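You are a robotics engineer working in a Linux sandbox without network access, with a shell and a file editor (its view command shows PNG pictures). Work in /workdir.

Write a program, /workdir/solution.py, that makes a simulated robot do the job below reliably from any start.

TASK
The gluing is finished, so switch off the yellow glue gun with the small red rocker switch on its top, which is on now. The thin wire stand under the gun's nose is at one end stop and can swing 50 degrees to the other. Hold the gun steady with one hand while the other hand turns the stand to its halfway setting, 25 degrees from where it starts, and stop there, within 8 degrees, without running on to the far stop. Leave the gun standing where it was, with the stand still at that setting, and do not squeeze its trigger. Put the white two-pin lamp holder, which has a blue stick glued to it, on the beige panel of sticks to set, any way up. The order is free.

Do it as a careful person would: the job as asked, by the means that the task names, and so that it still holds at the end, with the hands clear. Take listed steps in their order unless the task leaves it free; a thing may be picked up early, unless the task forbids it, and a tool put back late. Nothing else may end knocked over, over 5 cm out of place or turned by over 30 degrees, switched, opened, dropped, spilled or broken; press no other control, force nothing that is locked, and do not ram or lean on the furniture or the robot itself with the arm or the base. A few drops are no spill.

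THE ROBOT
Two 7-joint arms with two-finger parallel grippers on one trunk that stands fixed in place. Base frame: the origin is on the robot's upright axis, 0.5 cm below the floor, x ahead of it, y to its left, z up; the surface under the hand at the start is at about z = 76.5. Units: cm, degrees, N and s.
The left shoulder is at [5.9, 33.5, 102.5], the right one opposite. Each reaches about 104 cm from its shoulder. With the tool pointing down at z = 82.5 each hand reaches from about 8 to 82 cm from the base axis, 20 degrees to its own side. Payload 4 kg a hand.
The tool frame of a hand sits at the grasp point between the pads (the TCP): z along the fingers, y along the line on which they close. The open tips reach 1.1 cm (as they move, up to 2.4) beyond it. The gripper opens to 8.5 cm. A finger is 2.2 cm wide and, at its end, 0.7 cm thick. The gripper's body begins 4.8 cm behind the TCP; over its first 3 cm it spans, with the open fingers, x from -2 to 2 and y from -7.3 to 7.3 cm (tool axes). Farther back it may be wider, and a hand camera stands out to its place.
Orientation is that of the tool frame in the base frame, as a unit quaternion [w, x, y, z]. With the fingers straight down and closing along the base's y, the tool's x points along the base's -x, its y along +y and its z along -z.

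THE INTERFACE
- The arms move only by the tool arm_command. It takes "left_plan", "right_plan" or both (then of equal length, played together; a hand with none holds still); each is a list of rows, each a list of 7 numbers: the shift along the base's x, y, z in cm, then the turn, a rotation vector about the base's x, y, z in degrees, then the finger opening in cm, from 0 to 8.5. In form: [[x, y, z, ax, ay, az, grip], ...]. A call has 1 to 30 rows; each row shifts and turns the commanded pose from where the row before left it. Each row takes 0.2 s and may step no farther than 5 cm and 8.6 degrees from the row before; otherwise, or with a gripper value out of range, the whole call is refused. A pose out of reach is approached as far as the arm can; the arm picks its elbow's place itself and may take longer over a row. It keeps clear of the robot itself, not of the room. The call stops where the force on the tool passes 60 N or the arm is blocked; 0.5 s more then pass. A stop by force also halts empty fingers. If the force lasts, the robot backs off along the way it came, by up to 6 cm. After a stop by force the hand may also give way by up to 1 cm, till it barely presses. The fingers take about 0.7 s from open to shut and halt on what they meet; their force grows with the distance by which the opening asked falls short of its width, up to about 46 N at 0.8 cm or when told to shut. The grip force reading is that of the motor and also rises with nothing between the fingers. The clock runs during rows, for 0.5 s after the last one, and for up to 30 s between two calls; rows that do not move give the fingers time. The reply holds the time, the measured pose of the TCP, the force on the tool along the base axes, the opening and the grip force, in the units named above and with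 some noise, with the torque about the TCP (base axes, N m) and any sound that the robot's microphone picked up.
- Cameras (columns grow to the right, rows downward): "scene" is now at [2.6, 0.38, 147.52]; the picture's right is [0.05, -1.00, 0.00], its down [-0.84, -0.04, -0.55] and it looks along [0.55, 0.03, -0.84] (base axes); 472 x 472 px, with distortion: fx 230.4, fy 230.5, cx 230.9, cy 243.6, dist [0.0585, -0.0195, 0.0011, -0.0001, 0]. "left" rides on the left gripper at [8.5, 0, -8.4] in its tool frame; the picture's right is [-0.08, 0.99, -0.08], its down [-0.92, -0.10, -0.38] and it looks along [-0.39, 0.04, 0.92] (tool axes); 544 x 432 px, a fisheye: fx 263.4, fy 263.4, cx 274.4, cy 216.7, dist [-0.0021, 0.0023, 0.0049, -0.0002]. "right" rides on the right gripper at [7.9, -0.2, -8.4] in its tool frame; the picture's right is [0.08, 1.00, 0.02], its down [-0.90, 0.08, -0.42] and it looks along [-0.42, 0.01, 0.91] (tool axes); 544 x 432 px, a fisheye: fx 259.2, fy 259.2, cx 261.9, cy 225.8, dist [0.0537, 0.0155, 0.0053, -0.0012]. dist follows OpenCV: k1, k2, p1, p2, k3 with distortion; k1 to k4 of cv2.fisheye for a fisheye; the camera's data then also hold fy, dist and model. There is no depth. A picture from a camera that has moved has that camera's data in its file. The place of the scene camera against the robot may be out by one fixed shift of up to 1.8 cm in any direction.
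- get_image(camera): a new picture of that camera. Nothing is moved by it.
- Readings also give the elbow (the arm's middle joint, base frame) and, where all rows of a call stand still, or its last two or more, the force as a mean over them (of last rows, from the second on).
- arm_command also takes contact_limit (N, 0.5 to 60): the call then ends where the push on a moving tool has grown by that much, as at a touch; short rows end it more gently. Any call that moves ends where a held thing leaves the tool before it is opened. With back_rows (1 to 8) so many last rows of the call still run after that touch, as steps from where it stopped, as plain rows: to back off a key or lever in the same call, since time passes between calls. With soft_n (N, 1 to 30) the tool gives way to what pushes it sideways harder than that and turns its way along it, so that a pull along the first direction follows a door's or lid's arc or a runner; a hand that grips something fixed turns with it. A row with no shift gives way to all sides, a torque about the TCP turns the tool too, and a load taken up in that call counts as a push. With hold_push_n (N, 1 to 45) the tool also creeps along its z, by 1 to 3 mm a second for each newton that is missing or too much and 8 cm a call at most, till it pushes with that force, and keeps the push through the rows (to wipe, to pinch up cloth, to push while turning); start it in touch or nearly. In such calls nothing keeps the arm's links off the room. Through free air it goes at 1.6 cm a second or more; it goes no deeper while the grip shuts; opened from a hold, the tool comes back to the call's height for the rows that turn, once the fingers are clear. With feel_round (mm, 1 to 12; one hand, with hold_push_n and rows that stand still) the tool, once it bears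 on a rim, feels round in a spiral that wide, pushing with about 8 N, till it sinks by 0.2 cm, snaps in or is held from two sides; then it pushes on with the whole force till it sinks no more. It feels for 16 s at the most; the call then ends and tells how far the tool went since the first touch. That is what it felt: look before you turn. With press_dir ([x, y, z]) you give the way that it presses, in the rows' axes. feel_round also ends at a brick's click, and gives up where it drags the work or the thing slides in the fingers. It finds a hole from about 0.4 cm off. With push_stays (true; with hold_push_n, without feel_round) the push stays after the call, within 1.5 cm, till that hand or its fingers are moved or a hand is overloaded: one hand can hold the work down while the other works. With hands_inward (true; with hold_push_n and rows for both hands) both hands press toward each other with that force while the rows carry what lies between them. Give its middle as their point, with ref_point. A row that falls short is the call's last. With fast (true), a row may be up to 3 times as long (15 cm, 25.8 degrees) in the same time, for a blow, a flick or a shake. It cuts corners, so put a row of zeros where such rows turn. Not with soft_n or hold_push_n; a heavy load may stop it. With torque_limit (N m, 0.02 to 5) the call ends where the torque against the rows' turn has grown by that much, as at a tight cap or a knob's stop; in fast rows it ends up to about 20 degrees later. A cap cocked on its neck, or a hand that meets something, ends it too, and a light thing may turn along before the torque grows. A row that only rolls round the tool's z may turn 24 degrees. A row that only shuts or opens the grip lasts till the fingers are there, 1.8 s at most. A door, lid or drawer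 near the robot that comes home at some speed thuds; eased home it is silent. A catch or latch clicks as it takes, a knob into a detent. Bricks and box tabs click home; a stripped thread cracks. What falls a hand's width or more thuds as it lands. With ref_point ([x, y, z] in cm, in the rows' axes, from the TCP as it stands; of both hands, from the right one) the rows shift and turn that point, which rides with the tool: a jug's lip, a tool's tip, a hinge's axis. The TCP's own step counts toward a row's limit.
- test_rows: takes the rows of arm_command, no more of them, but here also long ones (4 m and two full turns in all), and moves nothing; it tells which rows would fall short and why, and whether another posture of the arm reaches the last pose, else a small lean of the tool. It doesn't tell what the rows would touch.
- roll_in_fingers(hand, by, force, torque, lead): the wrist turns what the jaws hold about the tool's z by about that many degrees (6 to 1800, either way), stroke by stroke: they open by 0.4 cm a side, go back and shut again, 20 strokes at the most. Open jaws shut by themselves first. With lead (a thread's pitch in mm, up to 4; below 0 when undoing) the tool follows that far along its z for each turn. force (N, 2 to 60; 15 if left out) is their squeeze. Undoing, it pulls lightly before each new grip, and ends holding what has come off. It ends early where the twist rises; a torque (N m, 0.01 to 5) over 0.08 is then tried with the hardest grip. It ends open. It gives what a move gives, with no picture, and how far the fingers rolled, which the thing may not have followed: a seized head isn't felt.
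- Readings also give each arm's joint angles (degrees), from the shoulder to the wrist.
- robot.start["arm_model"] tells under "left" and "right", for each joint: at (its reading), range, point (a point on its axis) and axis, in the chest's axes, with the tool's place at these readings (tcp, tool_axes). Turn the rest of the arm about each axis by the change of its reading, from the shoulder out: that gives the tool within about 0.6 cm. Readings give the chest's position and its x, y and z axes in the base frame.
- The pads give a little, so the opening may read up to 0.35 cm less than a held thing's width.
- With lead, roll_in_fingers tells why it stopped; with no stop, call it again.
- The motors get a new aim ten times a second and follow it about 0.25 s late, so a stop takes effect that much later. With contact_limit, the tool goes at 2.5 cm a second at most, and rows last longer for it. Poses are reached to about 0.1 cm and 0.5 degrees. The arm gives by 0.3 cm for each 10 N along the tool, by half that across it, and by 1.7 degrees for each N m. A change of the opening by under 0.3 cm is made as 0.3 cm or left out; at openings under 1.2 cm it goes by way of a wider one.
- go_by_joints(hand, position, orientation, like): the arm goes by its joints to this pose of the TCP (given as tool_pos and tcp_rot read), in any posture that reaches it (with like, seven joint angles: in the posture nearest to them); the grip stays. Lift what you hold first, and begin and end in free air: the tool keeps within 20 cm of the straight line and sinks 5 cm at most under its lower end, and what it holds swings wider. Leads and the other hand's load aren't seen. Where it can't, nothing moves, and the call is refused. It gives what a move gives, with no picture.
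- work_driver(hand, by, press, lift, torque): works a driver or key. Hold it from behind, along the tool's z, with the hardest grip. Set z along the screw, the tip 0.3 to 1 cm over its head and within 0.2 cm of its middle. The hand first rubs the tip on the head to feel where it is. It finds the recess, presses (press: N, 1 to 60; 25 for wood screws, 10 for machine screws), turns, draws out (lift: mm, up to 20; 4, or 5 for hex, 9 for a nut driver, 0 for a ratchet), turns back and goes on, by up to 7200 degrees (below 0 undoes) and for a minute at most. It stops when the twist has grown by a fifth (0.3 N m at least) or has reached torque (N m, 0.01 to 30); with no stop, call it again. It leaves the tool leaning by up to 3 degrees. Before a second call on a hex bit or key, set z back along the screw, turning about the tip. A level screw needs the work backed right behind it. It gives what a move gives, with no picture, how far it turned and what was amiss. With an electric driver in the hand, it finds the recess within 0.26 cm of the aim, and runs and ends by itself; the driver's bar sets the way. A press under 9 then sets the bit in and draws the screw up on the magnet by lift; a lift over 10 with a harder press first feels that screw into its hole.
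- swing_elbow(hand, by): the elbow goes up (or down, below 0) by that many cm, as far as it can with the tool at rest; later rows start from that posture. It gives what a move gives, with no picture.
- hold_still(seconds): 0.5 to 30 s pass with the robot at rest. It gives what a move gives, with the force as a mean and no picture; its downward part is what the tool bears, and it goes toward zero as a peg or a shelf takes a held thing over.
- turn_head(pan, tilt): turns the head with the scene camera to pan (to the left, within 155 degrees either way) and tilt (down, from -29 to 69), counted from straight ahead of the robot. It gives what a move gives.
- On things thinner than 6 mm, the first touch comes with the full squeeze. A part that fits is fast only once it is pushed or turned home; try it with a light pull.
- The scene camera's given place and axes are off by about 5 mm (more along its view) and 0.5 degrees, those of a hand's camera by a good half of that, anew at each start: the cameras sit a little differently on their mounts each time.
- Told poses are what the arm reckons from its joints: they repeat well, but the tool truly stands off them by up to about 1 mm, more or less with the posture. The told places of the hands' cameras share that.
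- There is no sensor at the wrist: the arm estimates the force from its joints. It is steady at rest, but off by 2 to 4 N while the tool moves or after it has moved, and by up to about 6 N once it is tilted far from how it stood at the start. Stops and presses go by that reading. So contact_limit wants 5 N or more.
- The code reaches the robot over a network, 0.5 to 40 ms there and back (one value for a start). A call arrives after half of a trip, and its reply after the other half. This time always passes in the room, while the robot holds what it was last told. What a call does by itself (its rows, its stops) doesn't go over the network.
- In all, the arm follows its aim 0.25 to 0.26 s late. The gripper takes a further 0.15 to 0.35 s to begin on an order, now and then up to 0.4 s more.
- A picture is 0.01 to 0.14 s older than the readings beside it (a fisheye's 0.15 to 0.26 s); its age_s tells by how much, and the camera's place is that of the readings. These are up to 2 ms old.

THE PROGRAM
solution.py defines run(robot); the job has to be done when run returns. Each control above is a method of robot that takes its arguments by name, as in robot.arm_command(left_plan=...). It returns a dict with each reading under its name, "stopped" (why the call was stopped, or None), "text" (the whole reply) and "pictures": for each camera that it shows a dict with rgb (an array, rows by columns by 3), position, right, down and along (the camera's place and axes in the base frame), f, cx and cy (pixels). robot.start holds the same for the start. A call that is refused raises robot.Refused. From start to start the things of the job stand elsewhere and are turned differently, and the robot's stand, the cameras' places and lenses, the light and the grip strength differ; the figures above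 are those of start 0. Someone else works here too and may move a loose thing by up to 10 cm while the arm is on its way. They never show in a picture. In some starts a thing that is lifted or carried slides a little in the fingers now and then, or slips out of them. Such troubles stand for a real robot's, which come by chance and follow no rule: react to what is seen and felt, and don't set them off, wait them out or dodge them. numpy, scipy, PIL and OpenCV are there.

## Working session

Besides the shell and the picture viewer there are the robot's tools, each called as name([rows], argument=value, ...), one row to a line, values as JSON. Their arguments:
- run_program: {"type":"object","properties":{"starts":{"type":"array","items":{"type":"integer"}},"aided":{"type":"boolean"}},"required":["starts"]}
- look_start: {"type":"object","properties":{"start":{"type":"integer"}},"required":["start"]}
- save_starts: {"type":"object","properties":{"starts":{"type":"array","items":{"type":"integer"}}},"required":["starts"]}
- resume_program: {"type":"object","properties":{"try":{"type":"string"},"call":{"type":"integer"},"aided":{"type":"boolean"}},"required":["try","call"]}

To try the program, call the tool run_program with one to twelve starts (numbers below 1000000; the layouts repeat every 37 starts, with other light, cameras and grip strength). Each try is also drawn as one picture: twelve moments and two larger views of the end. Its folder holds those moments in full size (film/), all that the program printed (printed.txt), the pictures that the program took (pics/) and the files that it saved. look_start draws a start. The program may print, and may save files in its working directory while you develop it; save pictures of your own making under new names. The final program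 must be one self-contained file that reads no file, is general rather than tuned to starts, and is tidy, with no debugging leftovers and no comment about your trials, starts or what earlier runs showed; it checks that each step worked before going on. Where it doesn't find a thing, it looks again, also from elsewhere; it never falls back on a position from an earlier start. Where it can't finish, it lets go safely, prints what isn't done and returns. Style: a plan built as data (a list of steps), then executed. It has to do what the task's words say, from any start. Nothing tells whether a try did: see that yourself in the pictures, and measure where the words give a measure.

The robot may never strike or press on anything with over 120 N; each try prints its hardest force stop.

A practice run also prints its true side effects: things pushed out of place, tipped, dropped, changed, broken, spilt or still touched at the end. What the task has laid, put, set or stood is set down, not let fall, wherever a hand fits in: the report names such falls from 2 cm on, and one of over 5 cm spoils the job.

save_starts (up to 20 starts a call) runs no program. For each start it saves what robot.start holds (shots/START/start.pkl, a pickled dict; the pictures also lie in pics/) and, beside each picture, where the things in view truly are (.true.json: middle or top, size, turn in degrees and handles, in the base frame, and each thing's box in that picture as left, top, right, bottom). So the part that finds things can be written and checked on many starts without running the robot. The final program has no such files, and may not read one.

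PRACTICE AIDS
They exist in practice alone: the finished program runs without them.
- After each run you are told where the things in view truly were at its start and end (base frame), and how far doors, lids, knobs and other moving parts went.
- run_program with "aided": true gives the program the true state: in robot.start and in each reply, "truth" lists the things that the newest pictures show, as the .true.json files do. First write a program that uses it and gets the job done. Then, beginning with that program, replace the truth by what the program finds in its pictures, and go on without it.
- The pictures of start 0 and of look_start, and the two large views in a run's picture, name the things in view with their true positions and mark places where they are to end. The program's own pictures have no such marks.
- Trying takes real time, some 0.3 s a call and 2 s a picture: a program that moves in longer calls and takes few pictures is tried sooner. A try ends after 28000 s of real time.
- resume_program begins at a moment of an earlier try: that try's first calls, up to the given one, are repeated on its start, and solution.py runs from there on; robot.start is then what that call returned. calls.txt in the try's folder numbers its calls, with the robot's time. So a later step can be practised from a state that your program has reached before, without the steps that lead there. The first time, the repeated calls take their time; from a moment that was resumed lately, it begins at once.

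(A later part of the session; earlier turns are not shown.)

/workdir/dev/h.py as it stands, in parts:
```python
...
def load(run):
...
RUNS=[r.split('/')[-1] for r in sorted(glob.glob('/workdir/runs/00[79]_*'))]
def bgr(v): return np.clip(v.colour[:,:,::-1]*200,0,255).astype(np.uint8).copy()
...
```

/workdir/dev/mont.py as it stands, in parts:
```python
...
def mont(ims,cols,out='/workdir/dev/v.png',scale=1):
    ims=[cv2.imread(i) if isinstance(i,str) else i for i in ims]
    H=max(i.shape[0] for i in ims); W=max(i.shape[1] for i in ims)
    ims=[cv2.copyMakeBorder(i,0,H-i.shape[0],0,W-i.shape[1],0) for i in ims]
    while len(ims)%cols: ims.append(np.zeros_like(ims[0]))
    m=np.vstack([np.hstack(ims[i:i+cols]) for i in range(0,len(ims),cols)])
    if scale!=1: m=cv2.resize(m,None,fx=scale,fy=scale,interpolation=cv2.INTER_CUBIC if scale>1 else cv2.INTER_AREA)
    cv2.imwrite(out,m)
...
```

```bash
cd /workdir && cat dev/src/*.py
```

```text
"""Switch off a glue gun, set its wire stand halfway, and put a lamp holder on a panel of sticks.

The right hand holds the gun by its handle while the left presses the rocker and turns the stand.
Everything is found with the hand cameras. Units: cm, degrees, N.
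"""
from dataclasses import dataclass
from functools import cached_property
from itertools import product
from typing import Callable

import cv2
import numpy as np
from scipy import ndimage
from scipy.optimize import least_squares
from scipy.spatial import ConvexHull
from scipy.spatial.transform import Rotation


class Trouble(Exception):
    """A step cannot go on as it is."""


# ---------------------------------------------------------------------------------------- geometry

X, Y, Z = np.eye(3)


def unit(vector):
    vector = np.asarray(vector, float)
    return vector / np.linalg.norm(vector, axis=-1, keepdims=True)


def length(vector):
    return np.linalg.norm(vector, axis=-1)


def turn(degrees):
    """The rotation matrix of a rotation vector in degrees."""
    return Rotation.from_rotvec(np.radians(degrees)).as_matrix()


def turn_between(start, end):
    """The rotation vector, in degrees, that leads from one set of axes to another."""
    return np.degrees(Rotation.from_matrix(end @ start.T).as_rotvec())


def axes_along(z, x_hint):
    z = unit(z)
    x = unit(x_hint - z * np.dot(x_hint, z))
    return np.column_stack([x, np.cross(z, x), z])


def slanted(heading, tilt):
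    """The downward direction, tilted toward a heading."""
    return turn(Z * heading) @ turn(-Y * tilt) @ -Z


def lattice(*ranges):
    return np.stack(np.meshgrid(*ranges, indexing="ij"), -1)


class Pose:
    def __init__(self, place=(0, 0, 0), axes=np.eye(3)):
        self.place = np.array(place, float)
        self.axes = np.array(axes, float)

    def __call__(self, points):
        return np.asarray(points, float) @ self.axes.T + self.place

    def __matmul__(self, other):
        return Pose(self(other.place), self.axes @ other.axes)

    def inverse(self):
        return Pose(-self.place @ self.axes, self.axes.T)

    def shifted(self, shift):
        return Pose(self.place + shift, self.axes)

    def turned(self, degrees, about):
        return Pose(about + turn(degrees) @ (self.place - about), turn(degrees) @ self.axes)

    def toward(self, other, share):
        return Pose(self.place + share * (other.place - self.place),
                    turn(share * turn_between(self.axes, other.axes)) @ self.axes)

    def gap(self, other):
        """Distance and angle to another pose."""
        return length(other.place - self.place), length(turn_between(self.axes, other.axes))

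    def carry(self, balls):
        """Balls (rows of x, y, z, radius) moved from this frame to the outer one."""
        balls = np.asarray(balls, float)
        return np.column_stack([self(balls[:, :3]), balls[:, 3]])


# ------------------------------------------------------------------------------------------ shapes
# A ball is (x, y, z, radius). A part is the convex hull of some balls.

def string_of_balls(start, end, count):
    return np.linspace(start, end, count)


def mirrored(balls, axis=1):
    balls = np.array(balls, float)
    return np.vstack([balls, balls * np.where(np.arange(4) == axis, -1, 1)])


def miss_distance(parts, eye, rays):
    """By how far each ray from the eye misses the nearest part; below zero where it passes through."""
    first = unit(np.cross(rays, [0.8, 0.59, 0.1]))
    second = np.cross(rays, first)
    angles = np.linspace(0, 2 * np.pi, 24, endpoint=False)
    misses = []
    for balls in parts:
        flat = np.stack([first @ (eye - balls[:, :3]).T, second @ (eye - balls[:, :3]).T], 1)
        tried = np.tile(angles, (len(rays), 1))
        for span in (0.2, 0.05, 0.012, 0):
            clear = (np.stack([np.cos(tried), np.sin(tried)], -1) @ flat - balls[:, 3]).min(2)
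            tried = np.take_along_axis(tried, clear.argmax(1)[:, None], 1) + np.linspace(-span, span, 7)
        misses.append(clear.max(1))
    return np.min(misses, axis=0)


# The gripper, in the tool's frame. The pads' outline: start, end, outward direction, number of points.
PAD_OUTLINE = [((-1.11, 0, -2.4), (-1.11, 0, -0.6), -X, 10),
               ((-0.6, 0, 1.09), (0.6, 0, 1.09), Z, 10),
               ((0.95, 0.12, 0.93), (0.95, 0.55, 0.93), X + Z, 8),
               ((1.1, 0.635, 0.1), (1.1, 0.635, 0.6), Y, 5)]
PAD_THICKNESS = 0.635
FULLY_OPEN = 8.5


def tip_reach(opening):
    """How far the fingertips reach beyond the TCP."""
    return np.sqrt(5.75 ** 2 - (opening / 2 - 0.55) ** 2) - 3.3


def gripper_balls(opening):
    side, tip = opening / 2, tip_reach(opening)
    swing = np.radians(46) * (1 - opening / FULLY_OPEN)
    knuckle = (0.3, 3.06 + 3.15 * np.cos(swing) + 0.41 * np.sin(swing),
               -8.35 + 3.15 * np.sin(swing) - 0.41 * np.cos(swing), 0.8)
    pad = string_of_balls((0.7, side + 0.32, tip - 0.4, 0.45), (0.6, side + 0.45, tip - 3.4, 0.65), 5)
    back = string_of_balls((0, side + 0.6, tip - 1.2, 0.55), (0.3, side + 2.55, tip - 5.1, 0.75), 5)
    outer_link = string_of_balls(back[-1], knuckle, 5)
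    inner_link = string_of_balls((1.1, side + 0.77, tip - 4.45, 0.85), (1.1, 1.32, -7.75, 0.9), 5)
    palm = [(1.3, 2, -8.8, 2.3)]
    return mirrored(mirrored(np.vstack([pad, back, outer_link, inner_link, palm]), 0))


# ---------------------------------------------------------------------------------------- pictures

def ramp(value, low, high):
    return np.clip((value - low) / (high - low), 0, 1)


def disc(radius):
    return cv2.getStructuringElement(cv2.MORPH_ELLIPSE, (2 * radius + 1,) * 2)


def sample(layer, pixels, outside=0.0):
    return ndimage.map_coordinates(layer, [pixels[..., 1], pixels[..., 0]], order=1, cval=outside)


class View:
    """A picture of a hand's fisheye camera, with the tool's pose and the opening at that time."""

    def __init__(self, picture, tool, opening):
        self.rgb = np.asarray(picture["rgb"], np.float32)
        self.told_place = np.array(picture["position"], float)
        self.place = self.told_place
        self.axes = np.column_stack([picture[name] for name in ("right", "down", "along")])
        self.focus = np.array([picture["f"], picture["fy"]])
        self.middle = np.array([picture["cx"], picture["cy"]])
        self.lens = np.r_[np.asarray(picture["dist"])[::-1], 1]
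        self.tool = tool
        self.opening = opening

    def correct(self, offset):
        """Take in how far the camera truly sits from its told place, in the tool's axes."""
        self.place = self.told_place + self.tool.axes @ offset
        return self

    def project(self, points):
        local = (np.asarray(points) - self.place) @ self.axes
        aside = np.maximum(length(local[..., :2]), 1e-9)
        angle = np.minimum(np.arctan2(aside, local[..., 2]), 1.5)
        spread = angle * np.polyval(self.lens, angle ** 2) / aside
        return local[..., :2] * spread[..., None] * self.focus + self.middle

    def rays(self, pixels):
        flat = (np.asarray(pixels, float) - self.middle) / self.focus
        angle = bent = np.maximum(length(flat), 1e-9)[..., None]
        for _ in range(10):
            angle = bent / np.polyval(self.lens, angle ** 2)
        return np.concatenate([flat / bent * np.sin(angle), np.cos(angle)], -1) @ self.axes.T

    def on_level(self, pixels, height):
        rays = self.rays(pixels)
        return self.place + rays * ((height - self.place[2]) / rays[..., 2:])

    @cached_property
    def colour(self):
        """The picture scaled so that the bare table is (1, 1, 1)."""
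        smooth = cv2.GaussianBlur(self.rgb, (0, 0), 0.7)
        pixels = smooth[::4, ::4].reshape(-1, 3)
        pale = pixels[(pixels.min(1) > 0.7 * pixels.max(1)) & (pixels.max(1) < 248)]
        low, high = np.percentile(pale.sum(1), [55, 90])
        colour = smooth / np.median(pale[(pale.sum(1) >= low) & (pale.sum(1) <= high)], axis=0)
        glare = smooth.min(2) > 240
        colour[glare] = colour[glare].mean(1, keepdims=True)
        return colour

    @cached_property
    def brightness(self):
        return self.colour.mean(2)

    def ratio(self, upper, lower):
        return (self.colour[..., "rgb".index(upper)] + 0.02) / (self.colour[..., "rgb".index(lower)] + 0.02)

    @cached_property
    def yellow(self):
        return np.minimum(ramp(self.ratio("b", "g"), 0.8, 0.44), ramp(self.ratio("g", "r"), 0.38, 0.66))

    @cached_property
    def red(self):
        return np.minimum(ramp(self.ratio("g", "r"), 0.7, 0.42), ramp(self.ratio("b", "r"), 0.85, 0.55))

    @cached_property
    def blue(self):
        return np.minimum(ramp(self.ratio("b", "g"), 1.2, 1.5), ramp(self.colour[..., 1], 0.6, 0.1))

    @cached_property
    def brown(self):
        """Brass and bare wood."""
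        return np.minimum(ramp(self.ratio("b", "r"), 0.94, 0.76), ramp(self.ratio("g", "r"), 0.6, 0.75))

    @cached_property
    def own_hand(self):
        """Where the camera's own gripper hides the table."""
        mask = np.zeros(self.rgb.shape[:2], np.uint8)
        balls = self.tool.carry(gripper_balls(self.opening))
        for pixel, ball in zip(self.project(balls[:, :3]), balls):
            radius = self.focus[0] * np.arcsin(min(1, 1.15 * ball[3] / length(ball[:3] - self.place)))
            cv2.circle(mask, tuple(int(value) for value in pixel), int(radius) + 3, 1, -1)
        return mask

    @cached_property
    def usable(self):
        black = cv2.morphologyEx((self.rgb.max(2) < 12).astype(np.uint8), cv2.MORPH_OPEN, disc(4))
        return 1 - (self.own_hand | cv2.dilate(black, disc(8))).astype(np.float32)

    def outline(self, layer):
        """The places, between pixels, where a layer crosses one half."""
        found = []
        for step in ((1, 0), (0, 1)):
            here, beyond = layer[:-1, :-1], layer[step[1]:, step[0]:][:len(layer) - 1, :layer.shape[1] - 1]
            crossing = (here > 0.5) != (beyond > 0.5)
            share = (0.5 - here[crossing]) / (beyond[crossing] - here[crossing])
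            found.append(np.argwhere(crossing)[:, ::-1] + np.outer(share, step))
        return np.vstack(found)


def camera_offset(views):
    """Where the camera truly sits against its told place, from the outline of the open pads."""
    view = views[0]
    points, along, outward = [], [], []
    for side, (start, end, out, count) in product((-1, 1), PAD_OUTLINE):
        mirror = np.array([1, side, 1])
        points += list((np.linspace(start, end, count) + Y * view.opening / 2) * mirror)
        along += [np.subtract(end, start) * mirror] * count
        outward += [out * mirror] * count
    points = np.array(points)

    def pixels(offset):
        return view.project(view.tool(points - offset) + view.place - view.told_place)

    normals = unit((pixels(-0.01 * np.array(along)) - pixels(0))[:, ::-1] * [-1, 1])
    normals *= np.sign(np.sum((pixels(-0.01 * np.array(outward)) - pixels(0)) * normals, 1))[:, None]
    grey = np.median([each.brightness for each in views], axis=0) + 0.03
    offsets = lattice(*[np.arange(-1.1, 1.11, 0.1)] * 3).reshape(-1, 1, 3)
    tried = pixels(offsets)
    contrast = sample(grey, tried + 2 * normals, 1) / sample(grey, tried - 2 * normals, 1)
    best = np.clip(np.log(contrast), 0, 1).mean(1).argmax()
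    across = np.linspace(-3.95, 3.95, 80)
    profiles = sample(grey, tried[best][:, None] + across[:, None] * normals[:, None], 1)
    dark, light = profiles[:, :8].mean(1, keepdims=True), profiles[:, -8:].mean(1, keepdims=True)
    sharp = (light > 1.6 * dark)[:, 0]
    if sharp.mean() < 0.5:
        raise Trouble("the fingers do not stand out in the pictures")
    edges = tried[best] + normals * (4 - 8 * ramp(profiles, dark, light + 1e-6).mean(1, keepdims=True))

    def misfit(offset):
        return np.r_[np.sum((pixels(offset) - edges) * normals, 1)[sharp] / 0.4, offset / 0.25]

    return least_squares(misfit, offsets[best, 0], loss="soft_l1").x
```

```bash
cd /workdir && cat dev/h.py dev/lib0.py dev/ex3.py dev/mont.py
```

```text
"""dev harness: loads src/*.py into this namespace, plus saved runs"""
import glob,pickle,sys,time
for _f in sorted(glob.glob('/workdir/dev/src/*.py')): exec(compile(open(_f).read(),_f,'exec'))
from mont import mont
np.set_printoptions(precision=2,suppress=True,linewidth=170)
def tr(v,name):
    return next((t for t in v.truth if t['name']==name),None)
def tr_any(V,name):
    return next((t for v in V for t in v.truth if t['name']==name),None)
def load(run):
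    S=pickle.load(open(f'/workdir/runs/{run}/shots.pkl','rb')); V=[]
    for r in S:
        if not r.get('pose'): continue
        (h,pic),=r['pictures'].items(); v=View(pic,Pose(*r['pose']),r.get('w',0)); v.hand=h; v.truth=r['truth']; V.append(v)
    for h in('left','right'):
        W=[v for v in V if v.hand==h and v.opening>8.4][:4]
        if W: o=camera_offset(W)
        else: o=np.load('/workdir/dev/camcorr.npy')[2*int(run.split('start')[1])+(h=='right')]
        for v in V:
            if v.hand==h: v.correct(o); v.off=o
    return V
def true_gun(v):
    V=v if isinstance(v,list) else [v]
    g=tr_any(V,'glue gun'); st=tr_any(V,'wire stand'); sw=tr_any(V,'glue gun switch')
    y=-unit(st['axis']); x=unit(np.cross(y,Z)); G=np.column_stack([x,y,np.cross(x,y)])@turn(Y*(30-g['tilt']))
    O=[np.array(st['pivot']),g['centre']-G@[6.45,0,-.2]]+([sw['pivot']-G@[5.7,0,8.17]] if sw else [])
    return Pose(np.mean(O,0),G)
RUNS=[r.split('/')[-1] for r in sorted(glob.glob('/workdir/runs/00[79]_*'))]
def bgr(v): return np.clip(v.colour[:,:,::-1]*200,0,255).astype(np.uint8).copy()
def true_holder(V):
    l=tr_any(V,'lamp holder'); p=np.array(l['centre'])-turn(Z*(l['yaw']-180))@[0,.5,0]; p[2]=l['centre'][2]-2.75
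    return Pose(p,turn(Z*(l['yaw']-166.2)))
def ortho(v,pose,xr,yr,res,layer=None):
    g=lattice(np.arange(yr[1],yr[0],-1/res),np.arange(xr[0],xr[1],1/res),[0])[:,:,0][...,[1,0,2]]
    uv=v.project(pose(g)).astype(np.float32)
    return cv2.remap(bgr(v) if layer is None else layer,uv[...,0],uv[...,1],cv2.INTER_CUBIC)
import numpy as np, cv2, pickle
from scipy.spatial.transform import Rotation as Rot
def unit(v):
    v=np.asarray(v,float); return v/np.linalg.norm(v)
def q2R(q): return Rot.from_quat([q[1],q[2],q[3],q[0]]).as_matrix()
def R2q(R):
    q=Rot.from_matrix(R).as_quat(); return [q[3],q[0],q[1],q[2]]
def frame(z,x):
    z=unit(z); x=np.asarray(x,float); x=unit(x-z*(x@z)); return np.column_stack([x,np.cross(z,x),z])
def rot(axis,deg): return Rot.from_rotvec(unit(axis)*np.radians(deg)).as_matrix()
class Bot:
    def __init__(s,robot):
        s.r=robot; s.last=robot.start
        s.cmd={h:s.pose(h) for h in('left','right')}
        s.grip={h:min(8.5,robot.start[h+'_gripper_width']) for h in('left','right')}
        s.shots=[]
    def pose(s,h): return np.array(s.last[h+'_tool_pos']),q2R(s.last[h+'_tcp_rot'])
    def rows(s,h,p,R,grip=None,step=4.,turn=8.):
        p0,R0=s.cmd[h]; g=s.grip[h] if grip is None else grip
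        d=np.asarray(p)-p0; w=np.degrees(Rot.from_matrix(R@R0.T).as_rotvec())
        n=max(1,int(np.ceil(max(np.linalg.norm(d)/step,np.linalg.norm(w)/turn))))
        return [[*map(float,d/n),*map(float,w/n),float(g)]]*n
    def move(s,h,p,R=None,grip=None,step=4.,turn=8.,**kw):
        R=s.cmd[h][1] if R is None else R
        rows=s.rows(h,p,R,grip,step,turn)
        for i in range(0,len(rows),30):
            s.last=s.r.arm_command(**{h+'_plan':rows[i:i+30]},**kw)
            if s.last['stopped']: print('STOP',s.last['stopped']); break
        s.grip[h]=rows[-1][6]
        q,Q=s.pose(h)
        e=np.linalg.norm(q-p); a=np.degrees(Rot.from_matrix(R@Q.T).magnitude())
        s.cmd[h]=(np.array(p,float),R) if not s.last['stopped'] and e<0.6 and a<3 else (q,Q)
        if e>.6 or a>3: print(h,np.round(p,2),'err',np.round(q-p,2),round(a,2),'F',s.last[h+'_contact_force'],'w',s.last[h+'_gripper_width'],'J',s.last[h+'_joint angles'])
        return s.last
    def snap(s,cam):
        r=s.r.get_image(camera=cam); s.shots.append(r); return r
    def save(s): pickle.dump(s.shots,open('shots.pkl','wb'))
def truth(r,name):
    T=r['truth']
    if isinstance(T,dict): T=T['things']
    return next((t for t in T if t['name']==name),None)
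def run(robot):
    b=Bot(robot)
    g=truth(robot.start,'glue gun'); c=np.array(g['centre']); yaw=g['yaw']-0.8
    G=rot([0,0,1],yaw+180)@rot([1,0,0],-1.4); O=c-G@[6.45,0,-0.2]; up=np.array([0,0,1.])
    W=lambda *p:O+G@np.array(p,float)
    def show(cam='left',names=('glue gun','wire stand','glue gun switch')):
        r=b.snap(cam); r['pose']=b.pose(cam) if cam!='scene' else None; r['w']=b.last[cam+'_gripper_width'] if cam!='scene' else 0
        for n in names:
            t=truth(r,n)
            if t: print('   ',n[-5:],t.get('pivot',t['centre']),t.get('axis',''),t.get('now',''),t.get('yaw',''),t.get('tilt',''),end=';')
        print()
    def aim(az,tilt): return rot(up,az)@np.array([np.sin(np.radians(tilt)),0,-np.cos(np.radians(tilt))])
    def joints(h,p,R,like):
        b.last=robot.go_by_joints(hand=h,position=list(map(float,p)),orientation=list(map(float,R2q(R))),like=like); b.cmd[h]=b.pose(h); print(b.last[h+'_joint angles'],b.last['t'])
    for h in('left','right'): b.move(h,[*b.cmd[h][0][:2],114])
    RR=frame(aim(30,20),[0,-1,0])
    joints('right',[58,-36,112],RR,[0,20,0,80,0,60,-90])
    joints('left',[55,28,112],frame(aim(-20,25),[1,0,0]),[0,20,0,80,0,60,0])
    show('scene'); show('right'); show()
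    b.move('left',W(4,-14,16),G@frame(aim(75,55),[0,0,1])); show()
    b.move('left',W(8,-12,4),G@frame(aim(90,70),[0,0,1])); show()
    b.move('left',W(-4,-10,7),G@frame(aim(60,55),[0,0,1])); show()
    S=np.array([5.6,-33.4,102.5]); e=np.radians(52); grip=W(13.5,0,0.0)
    for lean in range(0,25):
        z=np.cos(np.radians(lean))*np.array([-np.cos(e),0,-np.sin(e)])+[0,np.sin(np.radians(lean)),0]
        R=G@frame(z,[np.sin(e),0,-np.cos(e)]); p=grip-R[:,2]*0.7
        if np.linalg.norm(p-R[:,2]*30.95-S)<72.3: break
    print('lean',lean)
    b.move('right',p-R[:,2]*14,R); show('right')
    b.move('right',p-R[:,2]*6,R,grip=6.5); show('right')
    b.move('right',p,R,grip=6.5,step=2); show()
    b.move('right',p,R,grip=3.8); b.move('right',p,R,grip=0); show(); show('right'); show('scene'); pr,Rr=p,R
    z=rot([np.cos(np.radians(30)),0,.5],35)@np.array([.5,0,-.866]); y=np.array([.866,0,.5]); x=np.cross(y,z)
    if x[2]<0: x=-x
    R=G@frame(z,x); nrm=G@np.array([-.5,0,.866])
    tgt=W(5.7,-0.2,8.17)-G@y*0.75
    p=tgt-R@[-0.8,0,2.42]
    b.move('left',p+nrm*6,R,grip=0); show()
    b.move('left',p+nrm*1.3,R)
    for hgt in (.85,.7,.55,.4,.25,.1):
        r=b.move('left',p+nrm*hgt,R,contact_limit=12); print([l for l in r['text'].split('\n') if not l.startswith(('left_','right_','chest','head'))],r['right_contact_force']); show('scene')
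        if r['stopped']: break
    b.move('left',p+nrm*5,R); show()
    b.move('left',W(4,-12,5),G@frame(aim(80,65),[0,0,1])); show()
    R=G@frame(aim(60,38),[0,0,1])
    tip=lambda X,Y,Z:W(X,Y,Z)-R@[0,0,2.42]
    b.move('left',tip(-3,-8,4),R); show()
    b.move('left',tip(-2.2,-2.5,-2.9),R,step=2); show(); show('scene')
    for X in(-1.3,-1,-.7,-.4,-.1,.2):
        r=b.move('left',tip(X,-2.5,-2.9),R,step=.1); print(r['right_contact_force']); show()
    b.move('left',tip(-2.2,-2.5,-2.9),R,step=1); show()
    b.move('left',tip(-4,-10,6),R); show()
    b.move('right',pr,Rr,grip=6.5); show()
    b.move('right',pr-Rr[:,2]*12,Rr); show()
    b.move('right',[58,-36,112],RR)
    robot.hold_still(seconds=30); show()
    l=truth(robot.start,'lamp holder'); L=np.array(l['centre']); sy=l['yaw']-166
    d=rot(up,sy)@[1,0,0]; side=np.cross(up,d); N=('lamp holder','square-ended popsicle stick')
    ax=L-rot(up,l['yaw']-180)@[0,.5,0]; ax[2]=l['foot_top_z'][0]
    R=frame(rot(side,-10)@-up,-side)
    p=ax+up*2.5-R[:,2]*.9-side*.3
    b.move('left',p+up*10,R,grip=6.5); show('left',N)
    b.move('left',p,R,step=2); show('left',N)
    b.move('left',p,R,grip=4); b.move('left',p,R,grip=0); show('left',N)
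    b.move('left',p+up*3,R,step=1); show('left',N)
    P=np.array(truth(robot.start,'stick panel')['centre']); q=np.array([P[0],P[1],p[2]])
    b.move('left',q+up*3,R,step=2); show('left',N); show('scene',N); show('right',N)
    b.move('left',q,R,step=.3,contact_limit=6); show('left',N)
    b.move('left',b.cmd['left'][0],grip=6); show('left',N)
    b.move('left',b.cmd['left'][0]+up*12); show('left',N)
    b.save()
import sys,cv2,numpy as np
def mont(ims,cols,out='/workdir/dev/v.png',scale=1):
    ims=[cv2.imread(i) if isinstance(i,str) else i for i in ims]
    H=max(i.shape[0] for i in ims); W=max(i.shape[1] for i in ims)
    ims=[cv2.copyMakeBorder(i,0,H-i.shape[0],0,W-i.shape[1],0) for i in ims]
    while len(ims)%cols: ims.append(np.zeros_like(ims[0]))
    m=np.vstack([np.hstack(ims[i:i+cols]) for i in range(0,len(ims),cols)])
    if scale!=1: m=cv2.resize(m,None,fx=scale,fy=scale,interpolation=cv2.INTER_CUBIC if scale>1 else cv2.INTER_AREA)
    cv2.imwrite(out,m)
if __name__=='__main__':
    ims=[cv2.imread(f) for f in sys.argv[3:]]
    ims=[i[::-1,::-1].copy() if ('left' in f or 'right' in f) else i for i,f in zip(ims,sys.argv[3:])]
    mont(ims,int(sys.argv[1]),scale=float(sys.argv[2]))
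```

```bash
cd /workdir && cat dev/ex4.py dev/ex5.py dev/fitgun.py dev/tab.py; ls shots | head -50; ls runs/009_start7 runs/009_start7/pics
```

```text
def run(robot):
    b=Bot(robot)
    g=truth(robot.start,'glue gun'); c=np.array(g['centre']); yaw=g['yaw']-0.8
    G=rot([0,0,1],yaw+180)@rot([1,0,0],-1.4); O=c-G@[6.45,0,-0.2]; up=np.array([0,0,1.])
    W=lambda *p:O+G@np.array(p,float)
    b.shots.append(robot.start)
    def show(cam='left',names=()):
        r=b.snap(cam); r['pose']=b.pose(cam) if cam!='scene' else None; r['w']=b.last[cam+'_gripper_width'] if cam!='scene' else 0
        for n in names:
            t=truth(r,n)
            if t: print('   ',n[-5:],t.get('pivot',t['centre']),t.get('axis',''),t.get('now',''),t.get('yaw',''),t.get('tilt',''),end=';')
        if names: print(b.last['left_contact_force'],b.last['right_contact_force'],'click' in b.last['text'])
    def aim(az,tilt): return rot(up,az)@np.array([np.sin(np.radians(tilt)),0,-np.cos(np.radians(tilt))])
    def joints(h,p,R,like):
        b.last=robot.go_by_joints(hand=h,position=list(map(float,p)),orientation=list(map(float,R2q(R))),like=like); b.cmd[h]=b.pose(h)
    for h in('left','right'): b.move(h,[*b.cmd[h][0][:2],114])
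    RR=frame(aim(30,20),[0,-1,0])
    joints('right',[58,-38,112],RR,[0,20,0,80,0,60,-90])
    joints('left',[55,30,112],frame(aim(-20,25),[1,0,0]),[0,20,0,80,0,60,0])
    show('right'); show()
    b.move('right',[40,-20,110],RR); show('right')
    b.move('right',[70,-22,110],RR); show('right')
    b.move('right',[55,-45,112],RR); show('right')
    b.move('left',[32,14,112],frame(aim(-25,10),[1,0,0])); show()
    b.move('left',[45,-6,110],frame(aim(-30,20),[1,0,0])); show()
    b.move('left',[66,-4,108],frame(aim(-25,30),[1,0,0])); show()
    b.move('left',[70,20,108],frame(aim(-20,28),[1,0,0])); show()
    b.move('left',W(-3,-6,20),G@frame(aim(65,38),[0,0,1])); show()
    b.move('left',W(9,-8,20),G@frame(aim(75,42),[0,0,1])); show()
    b.move('left',W(4,-5,12),G@frame(aim(65,38),[0,0,1])); show()
    b.move('left',W(-3,-6,20),G@frame(aim(65,38),[0,0,1]))
    L=np.array(truth(robot.start,'lamp holder')['centre'])
    b.move('left',L+[0,0,22],frame(aim(0,18),[0,-1,0])); show()
    b.move('left',L+[0,0,12],frame(aim(0,14),[0,-1,0])); show()
    b.move('left',W(-3,-6,20),G@frame(aim(65,38),[0,0,1]))
    S=np.array([5.6,-33.4,102.5]); e=np.radians(52); grip=W(13.5,0,0.0)
    for lean in range(0,25):
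        z=np.cos(np.radians(lean))*np.array([-np.cos(e),0,-np.sin(e)])+[0,np.sin(np.radians(lean)),0]
        R=G@frame(z,[np.sin(e),0,-np.cos(e)]); p=grip-R[:,2]*0.7
        if np.linalg.norm(p-R[:,2]*30.95-S)<72.8: break
    b.move('right',p-R[:,2]*14,R); show('right')
    if FULL:
        N=('glue gun','wire stand'); print('lean',lean)
        b.move('right',p-R[:,2]*6,R,grip=6.5)
        b.move('right',p,R,grip=6.5,step=2); show('left',N)
        b.move('right',p,R,grip=3.8); b.move('right',p,R,grip=0); show('left',N); print(b.last['right_gripper_width'])
        pr,Rr=p,R
        Q=rot(G[:,1],2.0); butt=W(15,0,-4)
        b.move('right',butt+Q@(p-butt)+up*.1,Q@R,step=.1,turn=.5); show('left',N)
        R=G@frame(aim(60,38),[0,0,1])
        tip=lambda X,Y,Z:W(X,Y,Z)-R@[0,0,2.42]
        b.move('left',tip(-3,-8,4),R)
        b.move('left',tip(-2.2,-2.6,-2.8),R,step=2); show('left',N)
        for X in(-1.1,-.9,-.7,-.5,-.3,-.1,.1,.3):
            r=b.move('left',tip(X,-2.6,-2.8),R,step=.1); show('left',N)
        b.move('left',tip(-2.2,-2.6,-2.8),R,step=1); show('left',N)
        b.move('left',tip(-4,-10,6),R)
        Q=rot(G[:,1],-1.0)
        b.move('right',butt+Q@(pr-butt),Q@Rr,step=.1,turn=.5); show('left',N)
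        b.move('right',*b.cmd['right'],grip=6.5); show('left',N)
        b.move('right',pr-Rr[:,2]*12,Rr); show('left',N)
    b.save()
def run(robot):
    robot.start=robot.hold_still(seconds=.5)
    b=Bot(robot); up=np.array([0,0,1.])
    def aim(az,tilt): return rot(up,az)@np.array([np.sin(np.radians(tilt)),0,-np.cos(np.radians(tilt))])
    def show(X=''):
        r=b.snap('left'); r['pose']=b.pose('left'); st=truth(r,'wire stand')
        print(X,st['now'],st['pivot'],st['axis'],b.last['left_contact_force'],b.last['right_contact_force'],'click' in b.last['text']); return r
    r=show(); st=truth(r,'wire stand'); g=truth(r,'glue gun')
    Y=-unit(st['axis']); X=unit(np.cross(Y,[0,0,1])); G=np.column_stack([X,Y,np.cross(X,Y)])@rot([0,1,0],30-g['tilt'])
    R=G@frame(aim(60,38),[0,0,1])
    tip=lambda *p:st['pivot']+G@np.array(p,float)-R@[1.1,.635,2.42]
    b.move('left',tip(-2,-7,4),R,grip=0)
    b.move('left',tip(-1.2,-2.0,-2.55),R,step=2); show()
    for X in(-.4,-.2,0,.2,.4,.6,.8,1.0,1.2,1.4):
        b.move('left',tip(X,-2.0,-2.55),R,step=.1); show(X)
    b.move('left',tip(-1.2,-2.0,-2.55),R,step=1); show()
    b.move('left',tip(-2,-7,4),R); show()
    b.save()
from h import *
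barrel=np.array([(-2.3,0.1,0.7,1.0),(-0.9,.1,2.4,1.3),(-0.2,.1,1.2,1.4),(1.5,.1,4.0,1.5),(2.5,.2,2.4,1.4),(5,.2,6,1.4),(9.6,.5,8.8,1.0),(10.6,.5,6.9,1.0)])
handle=np.array([(8,.4,4.0,1.0),(9.8,.4,5.4,1.0),(14.8,.5,-3.1,.9),(17,.5,-2.1,.9)])
rng=np.random.default_rng(0); D=[]
for r in RUNS+['006_start2']:
    V=load(r); V=V[:15] if r!='006_start2' else V[:7]; G=true_gun(V).inverse()
    for v in V:
        eye=G(v.place); d=length(eye-[6,0,3])
        if d>42: continue
        px=v.outline(v.yellow); px=px[sample(v.usable,px)>.99]
        if len(px)<50: continue
        rays=v.rays(px)@G.axes.T
        m=miss_distance([mirrored(barrel),mirrored(handle)],eye,rays); rays=rays[abs(m)<.6]
        if len(rays)<50: continue
        D.append((eye,rays[rng.permutation(len(rays))[:(200 if r=='006_start2' else 70)]]))
print(len(D))
x0=np.r_[barrel.ravel(),handle.ravel()]
def parts(x): return [mirrored(x[:32].reshape(-1,4)),mirrored(x[32:].reshape(-1,4))]
sh=np.zeros((len(D),3)); x=x0.copy()
for it in range(3):
    f=lambda x:np.concatenate([miss_distance(parts(x),e+s,r) for (e,r),s in zip(D,sh)]+[(x-x0)*.1])
    x=least_squares(f,x,loss='cauchy',f_scale=.1,max_nfev=6,diff_step=None,jac=lambda x:np.stack([(f(x+e*.02)-f0)/.02 for f0 in [f(x)] for e in np.eye(len(x))],1)).x
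    for i,(e,r) in enumerate(D):
        g=lambda s:np.r_[miss_distance(parts(x),e+s,r),s*.3]
        sh[i]=least_squares(g,sh[i],jac=lambda s:np.stack([(g(s+e*.02)-g(s))/.02 for e in np.eye(3)],1),loss='cauchy',f_scale=.08,max_nfev=8).x
    print(it,np.percentile(abs(f(x)),[50,80,95]),sh.mean(0),sh.std(0))
print(x.reshape(-1,4).round(2).tolist())
import json,glob,pickle,sys
def things(s):
    out={}
    for c in ['scene','right','left']:
        for t in json.load(open(f'/workdir/shots/{s}/pics/000_{c}.true.json'))['things']:
            out[(t['name'],tuple(t['centre']))]=t
    return list(out.values())
if __name__=='__main__':
  for n in ['glue gun','wire stand','lamp holder','square-ended popsicle stick','stick panel']:
    print(n)
    for s in range(40):
        for t in things(s):
            if t['name']==n:
                print(s,*[v for k,v in t.items() if k not in('name','box','moves','shut_open')])
  import collections
  print(collections.Counter(t['name'] for s in range(40) for t in things(s)))
0
1
10
11
12
13
14
15
16
17
18
19
2
20
21
22
23
24
25
26
27
28
29
3
30
31
32
33
34
35
36
37
38
39
4
5
6
7
8
9
runs/009_start7:
calls.txt
film
film.png
pics
printed.txt
shots.pkl
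solution.py

runs/009_start7/pics:
000_left.json
000_left.png
000_right.json
000_right.png
000_scene.json
000_scene.png
007_right.json
007_right.png
008_left.json
008_left.png
010_right.json
010_right.png
012_right.json
012_right.png
015_right.json
015_right.png
017_left.json
017_left.png
020_left.json
020_left.png
022_left.json
022_left.png
025_left.json
025_left.png
027_left.json
027_left.png
029_left.json
029_left.png
032_left.json
032_left.png
035_left.json
035_left.png
037_left.json
037_left.png
041_right.json
041_right.png
```

View /workdir/start0/pics/000_scene.png

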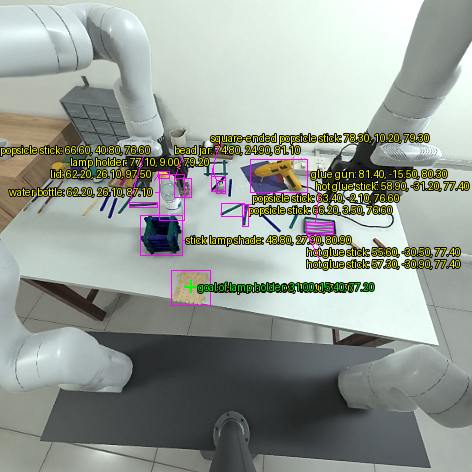

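```bash
cd /workdir/dev && cat > t1.py <<'E'
from h import *
V=load(sys.argv[1])
mont([bgr(v) for v in V],4,scale=.8)
E
python3 t1.py 009_start7
```

```text
(no output)
```

View /workdir/dev/v.png

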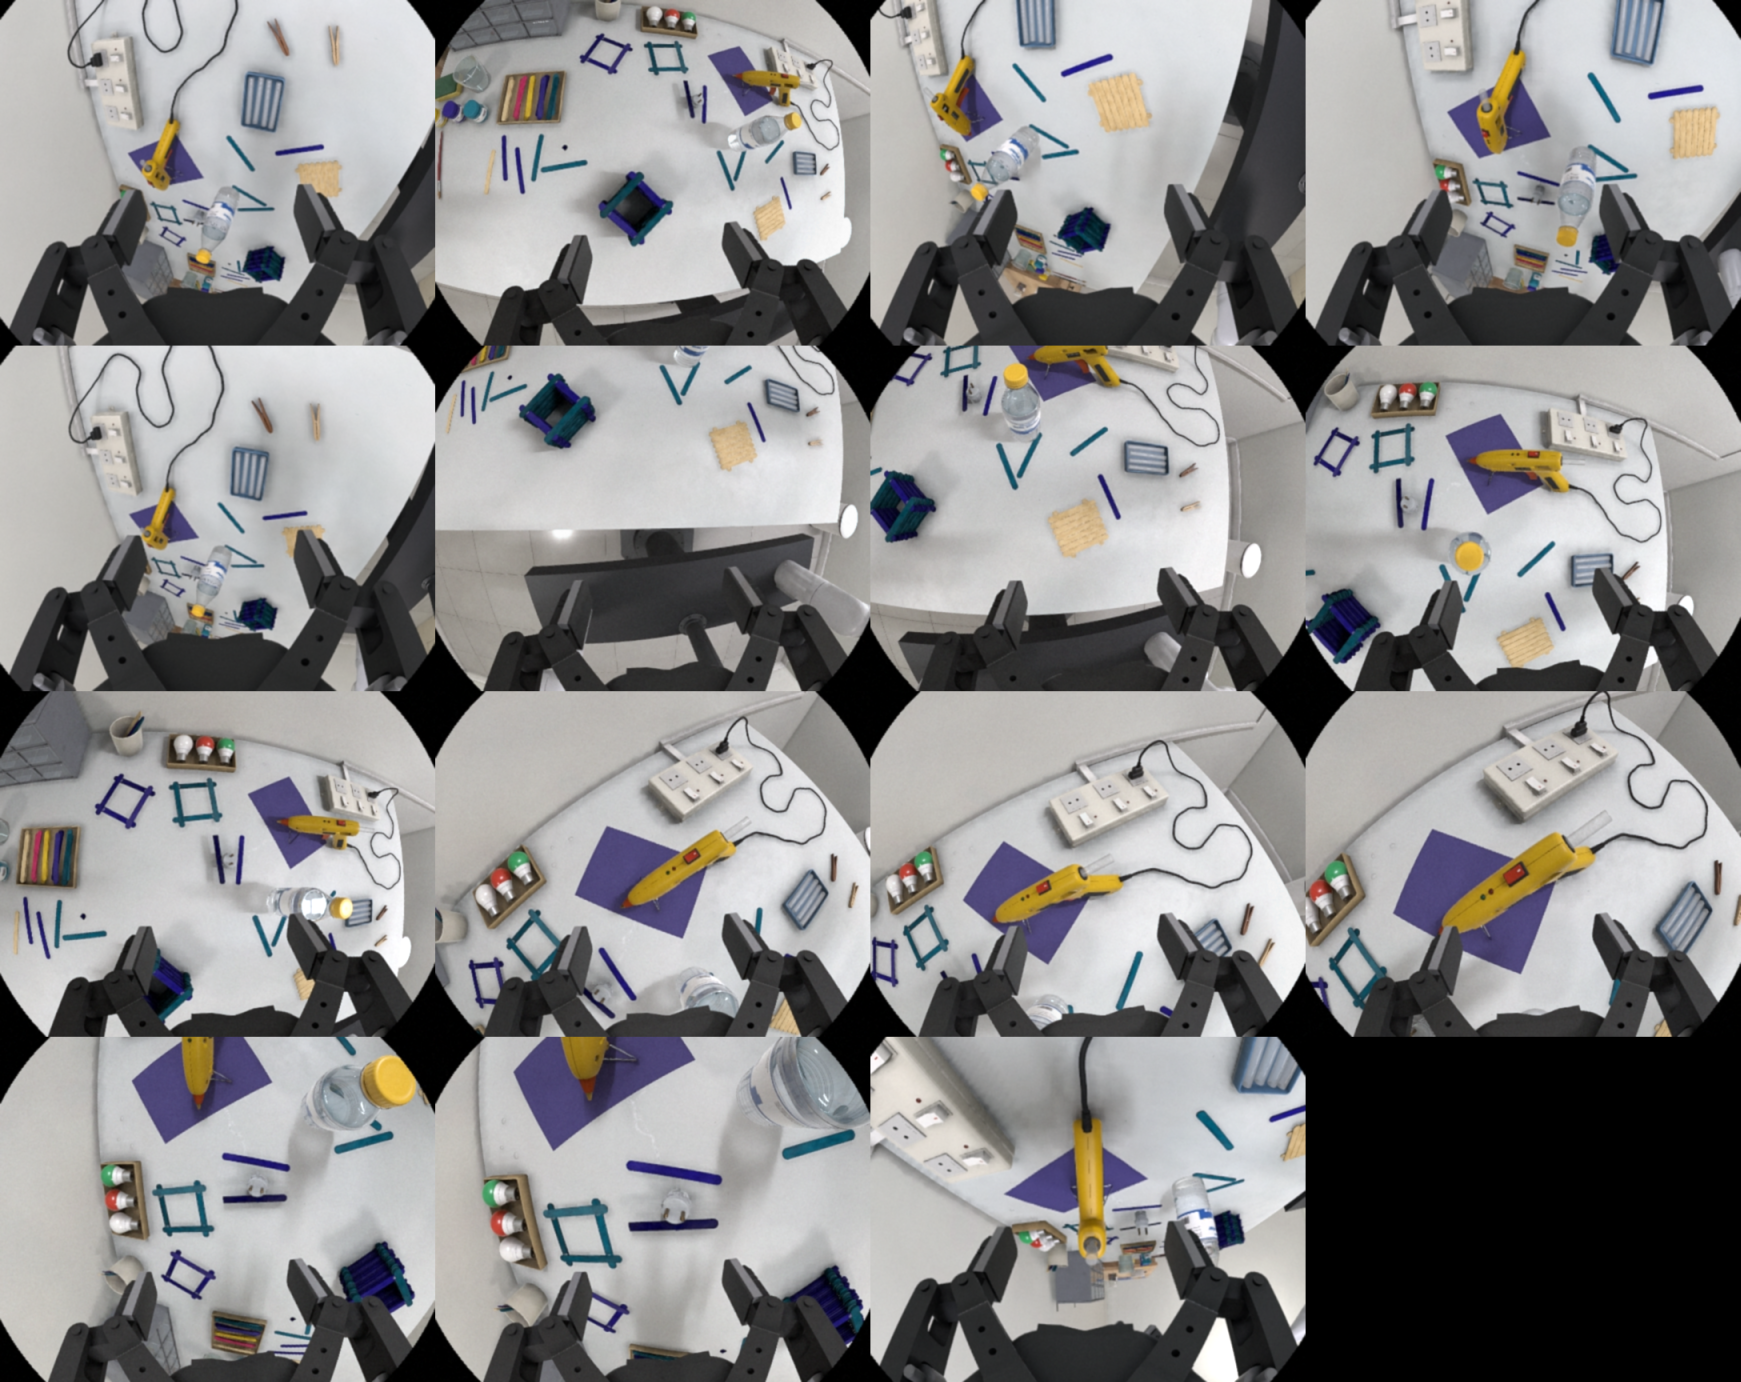

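```bash
cd /workdir/dev && cat > t2.py <<'E'
from h import *
ims=[]
def layers(v):
    im=np.repeat((v.brightness*90).clip(0,255)[...,None],3,2)
    for l,c in((v.brown,(60,120,180)),(v.yellow,(0,255,255)),(v.red,(0,0,255)),(v.blue,(255,80,0))):
        im[l>.5]=c
    im[v.usable<.5]=im[v.usable<.5]*.6+[0,60,0]
    return im.astype(np.uint8)
if __name__=='__main__':
  for r in RUNS:
    V=load(r); ims.append(layers(V[int(sys.argv[1])]))
  mont(ims,4,scale=.8)
E
python3 t2.py 7
```

```text
(no output)
```

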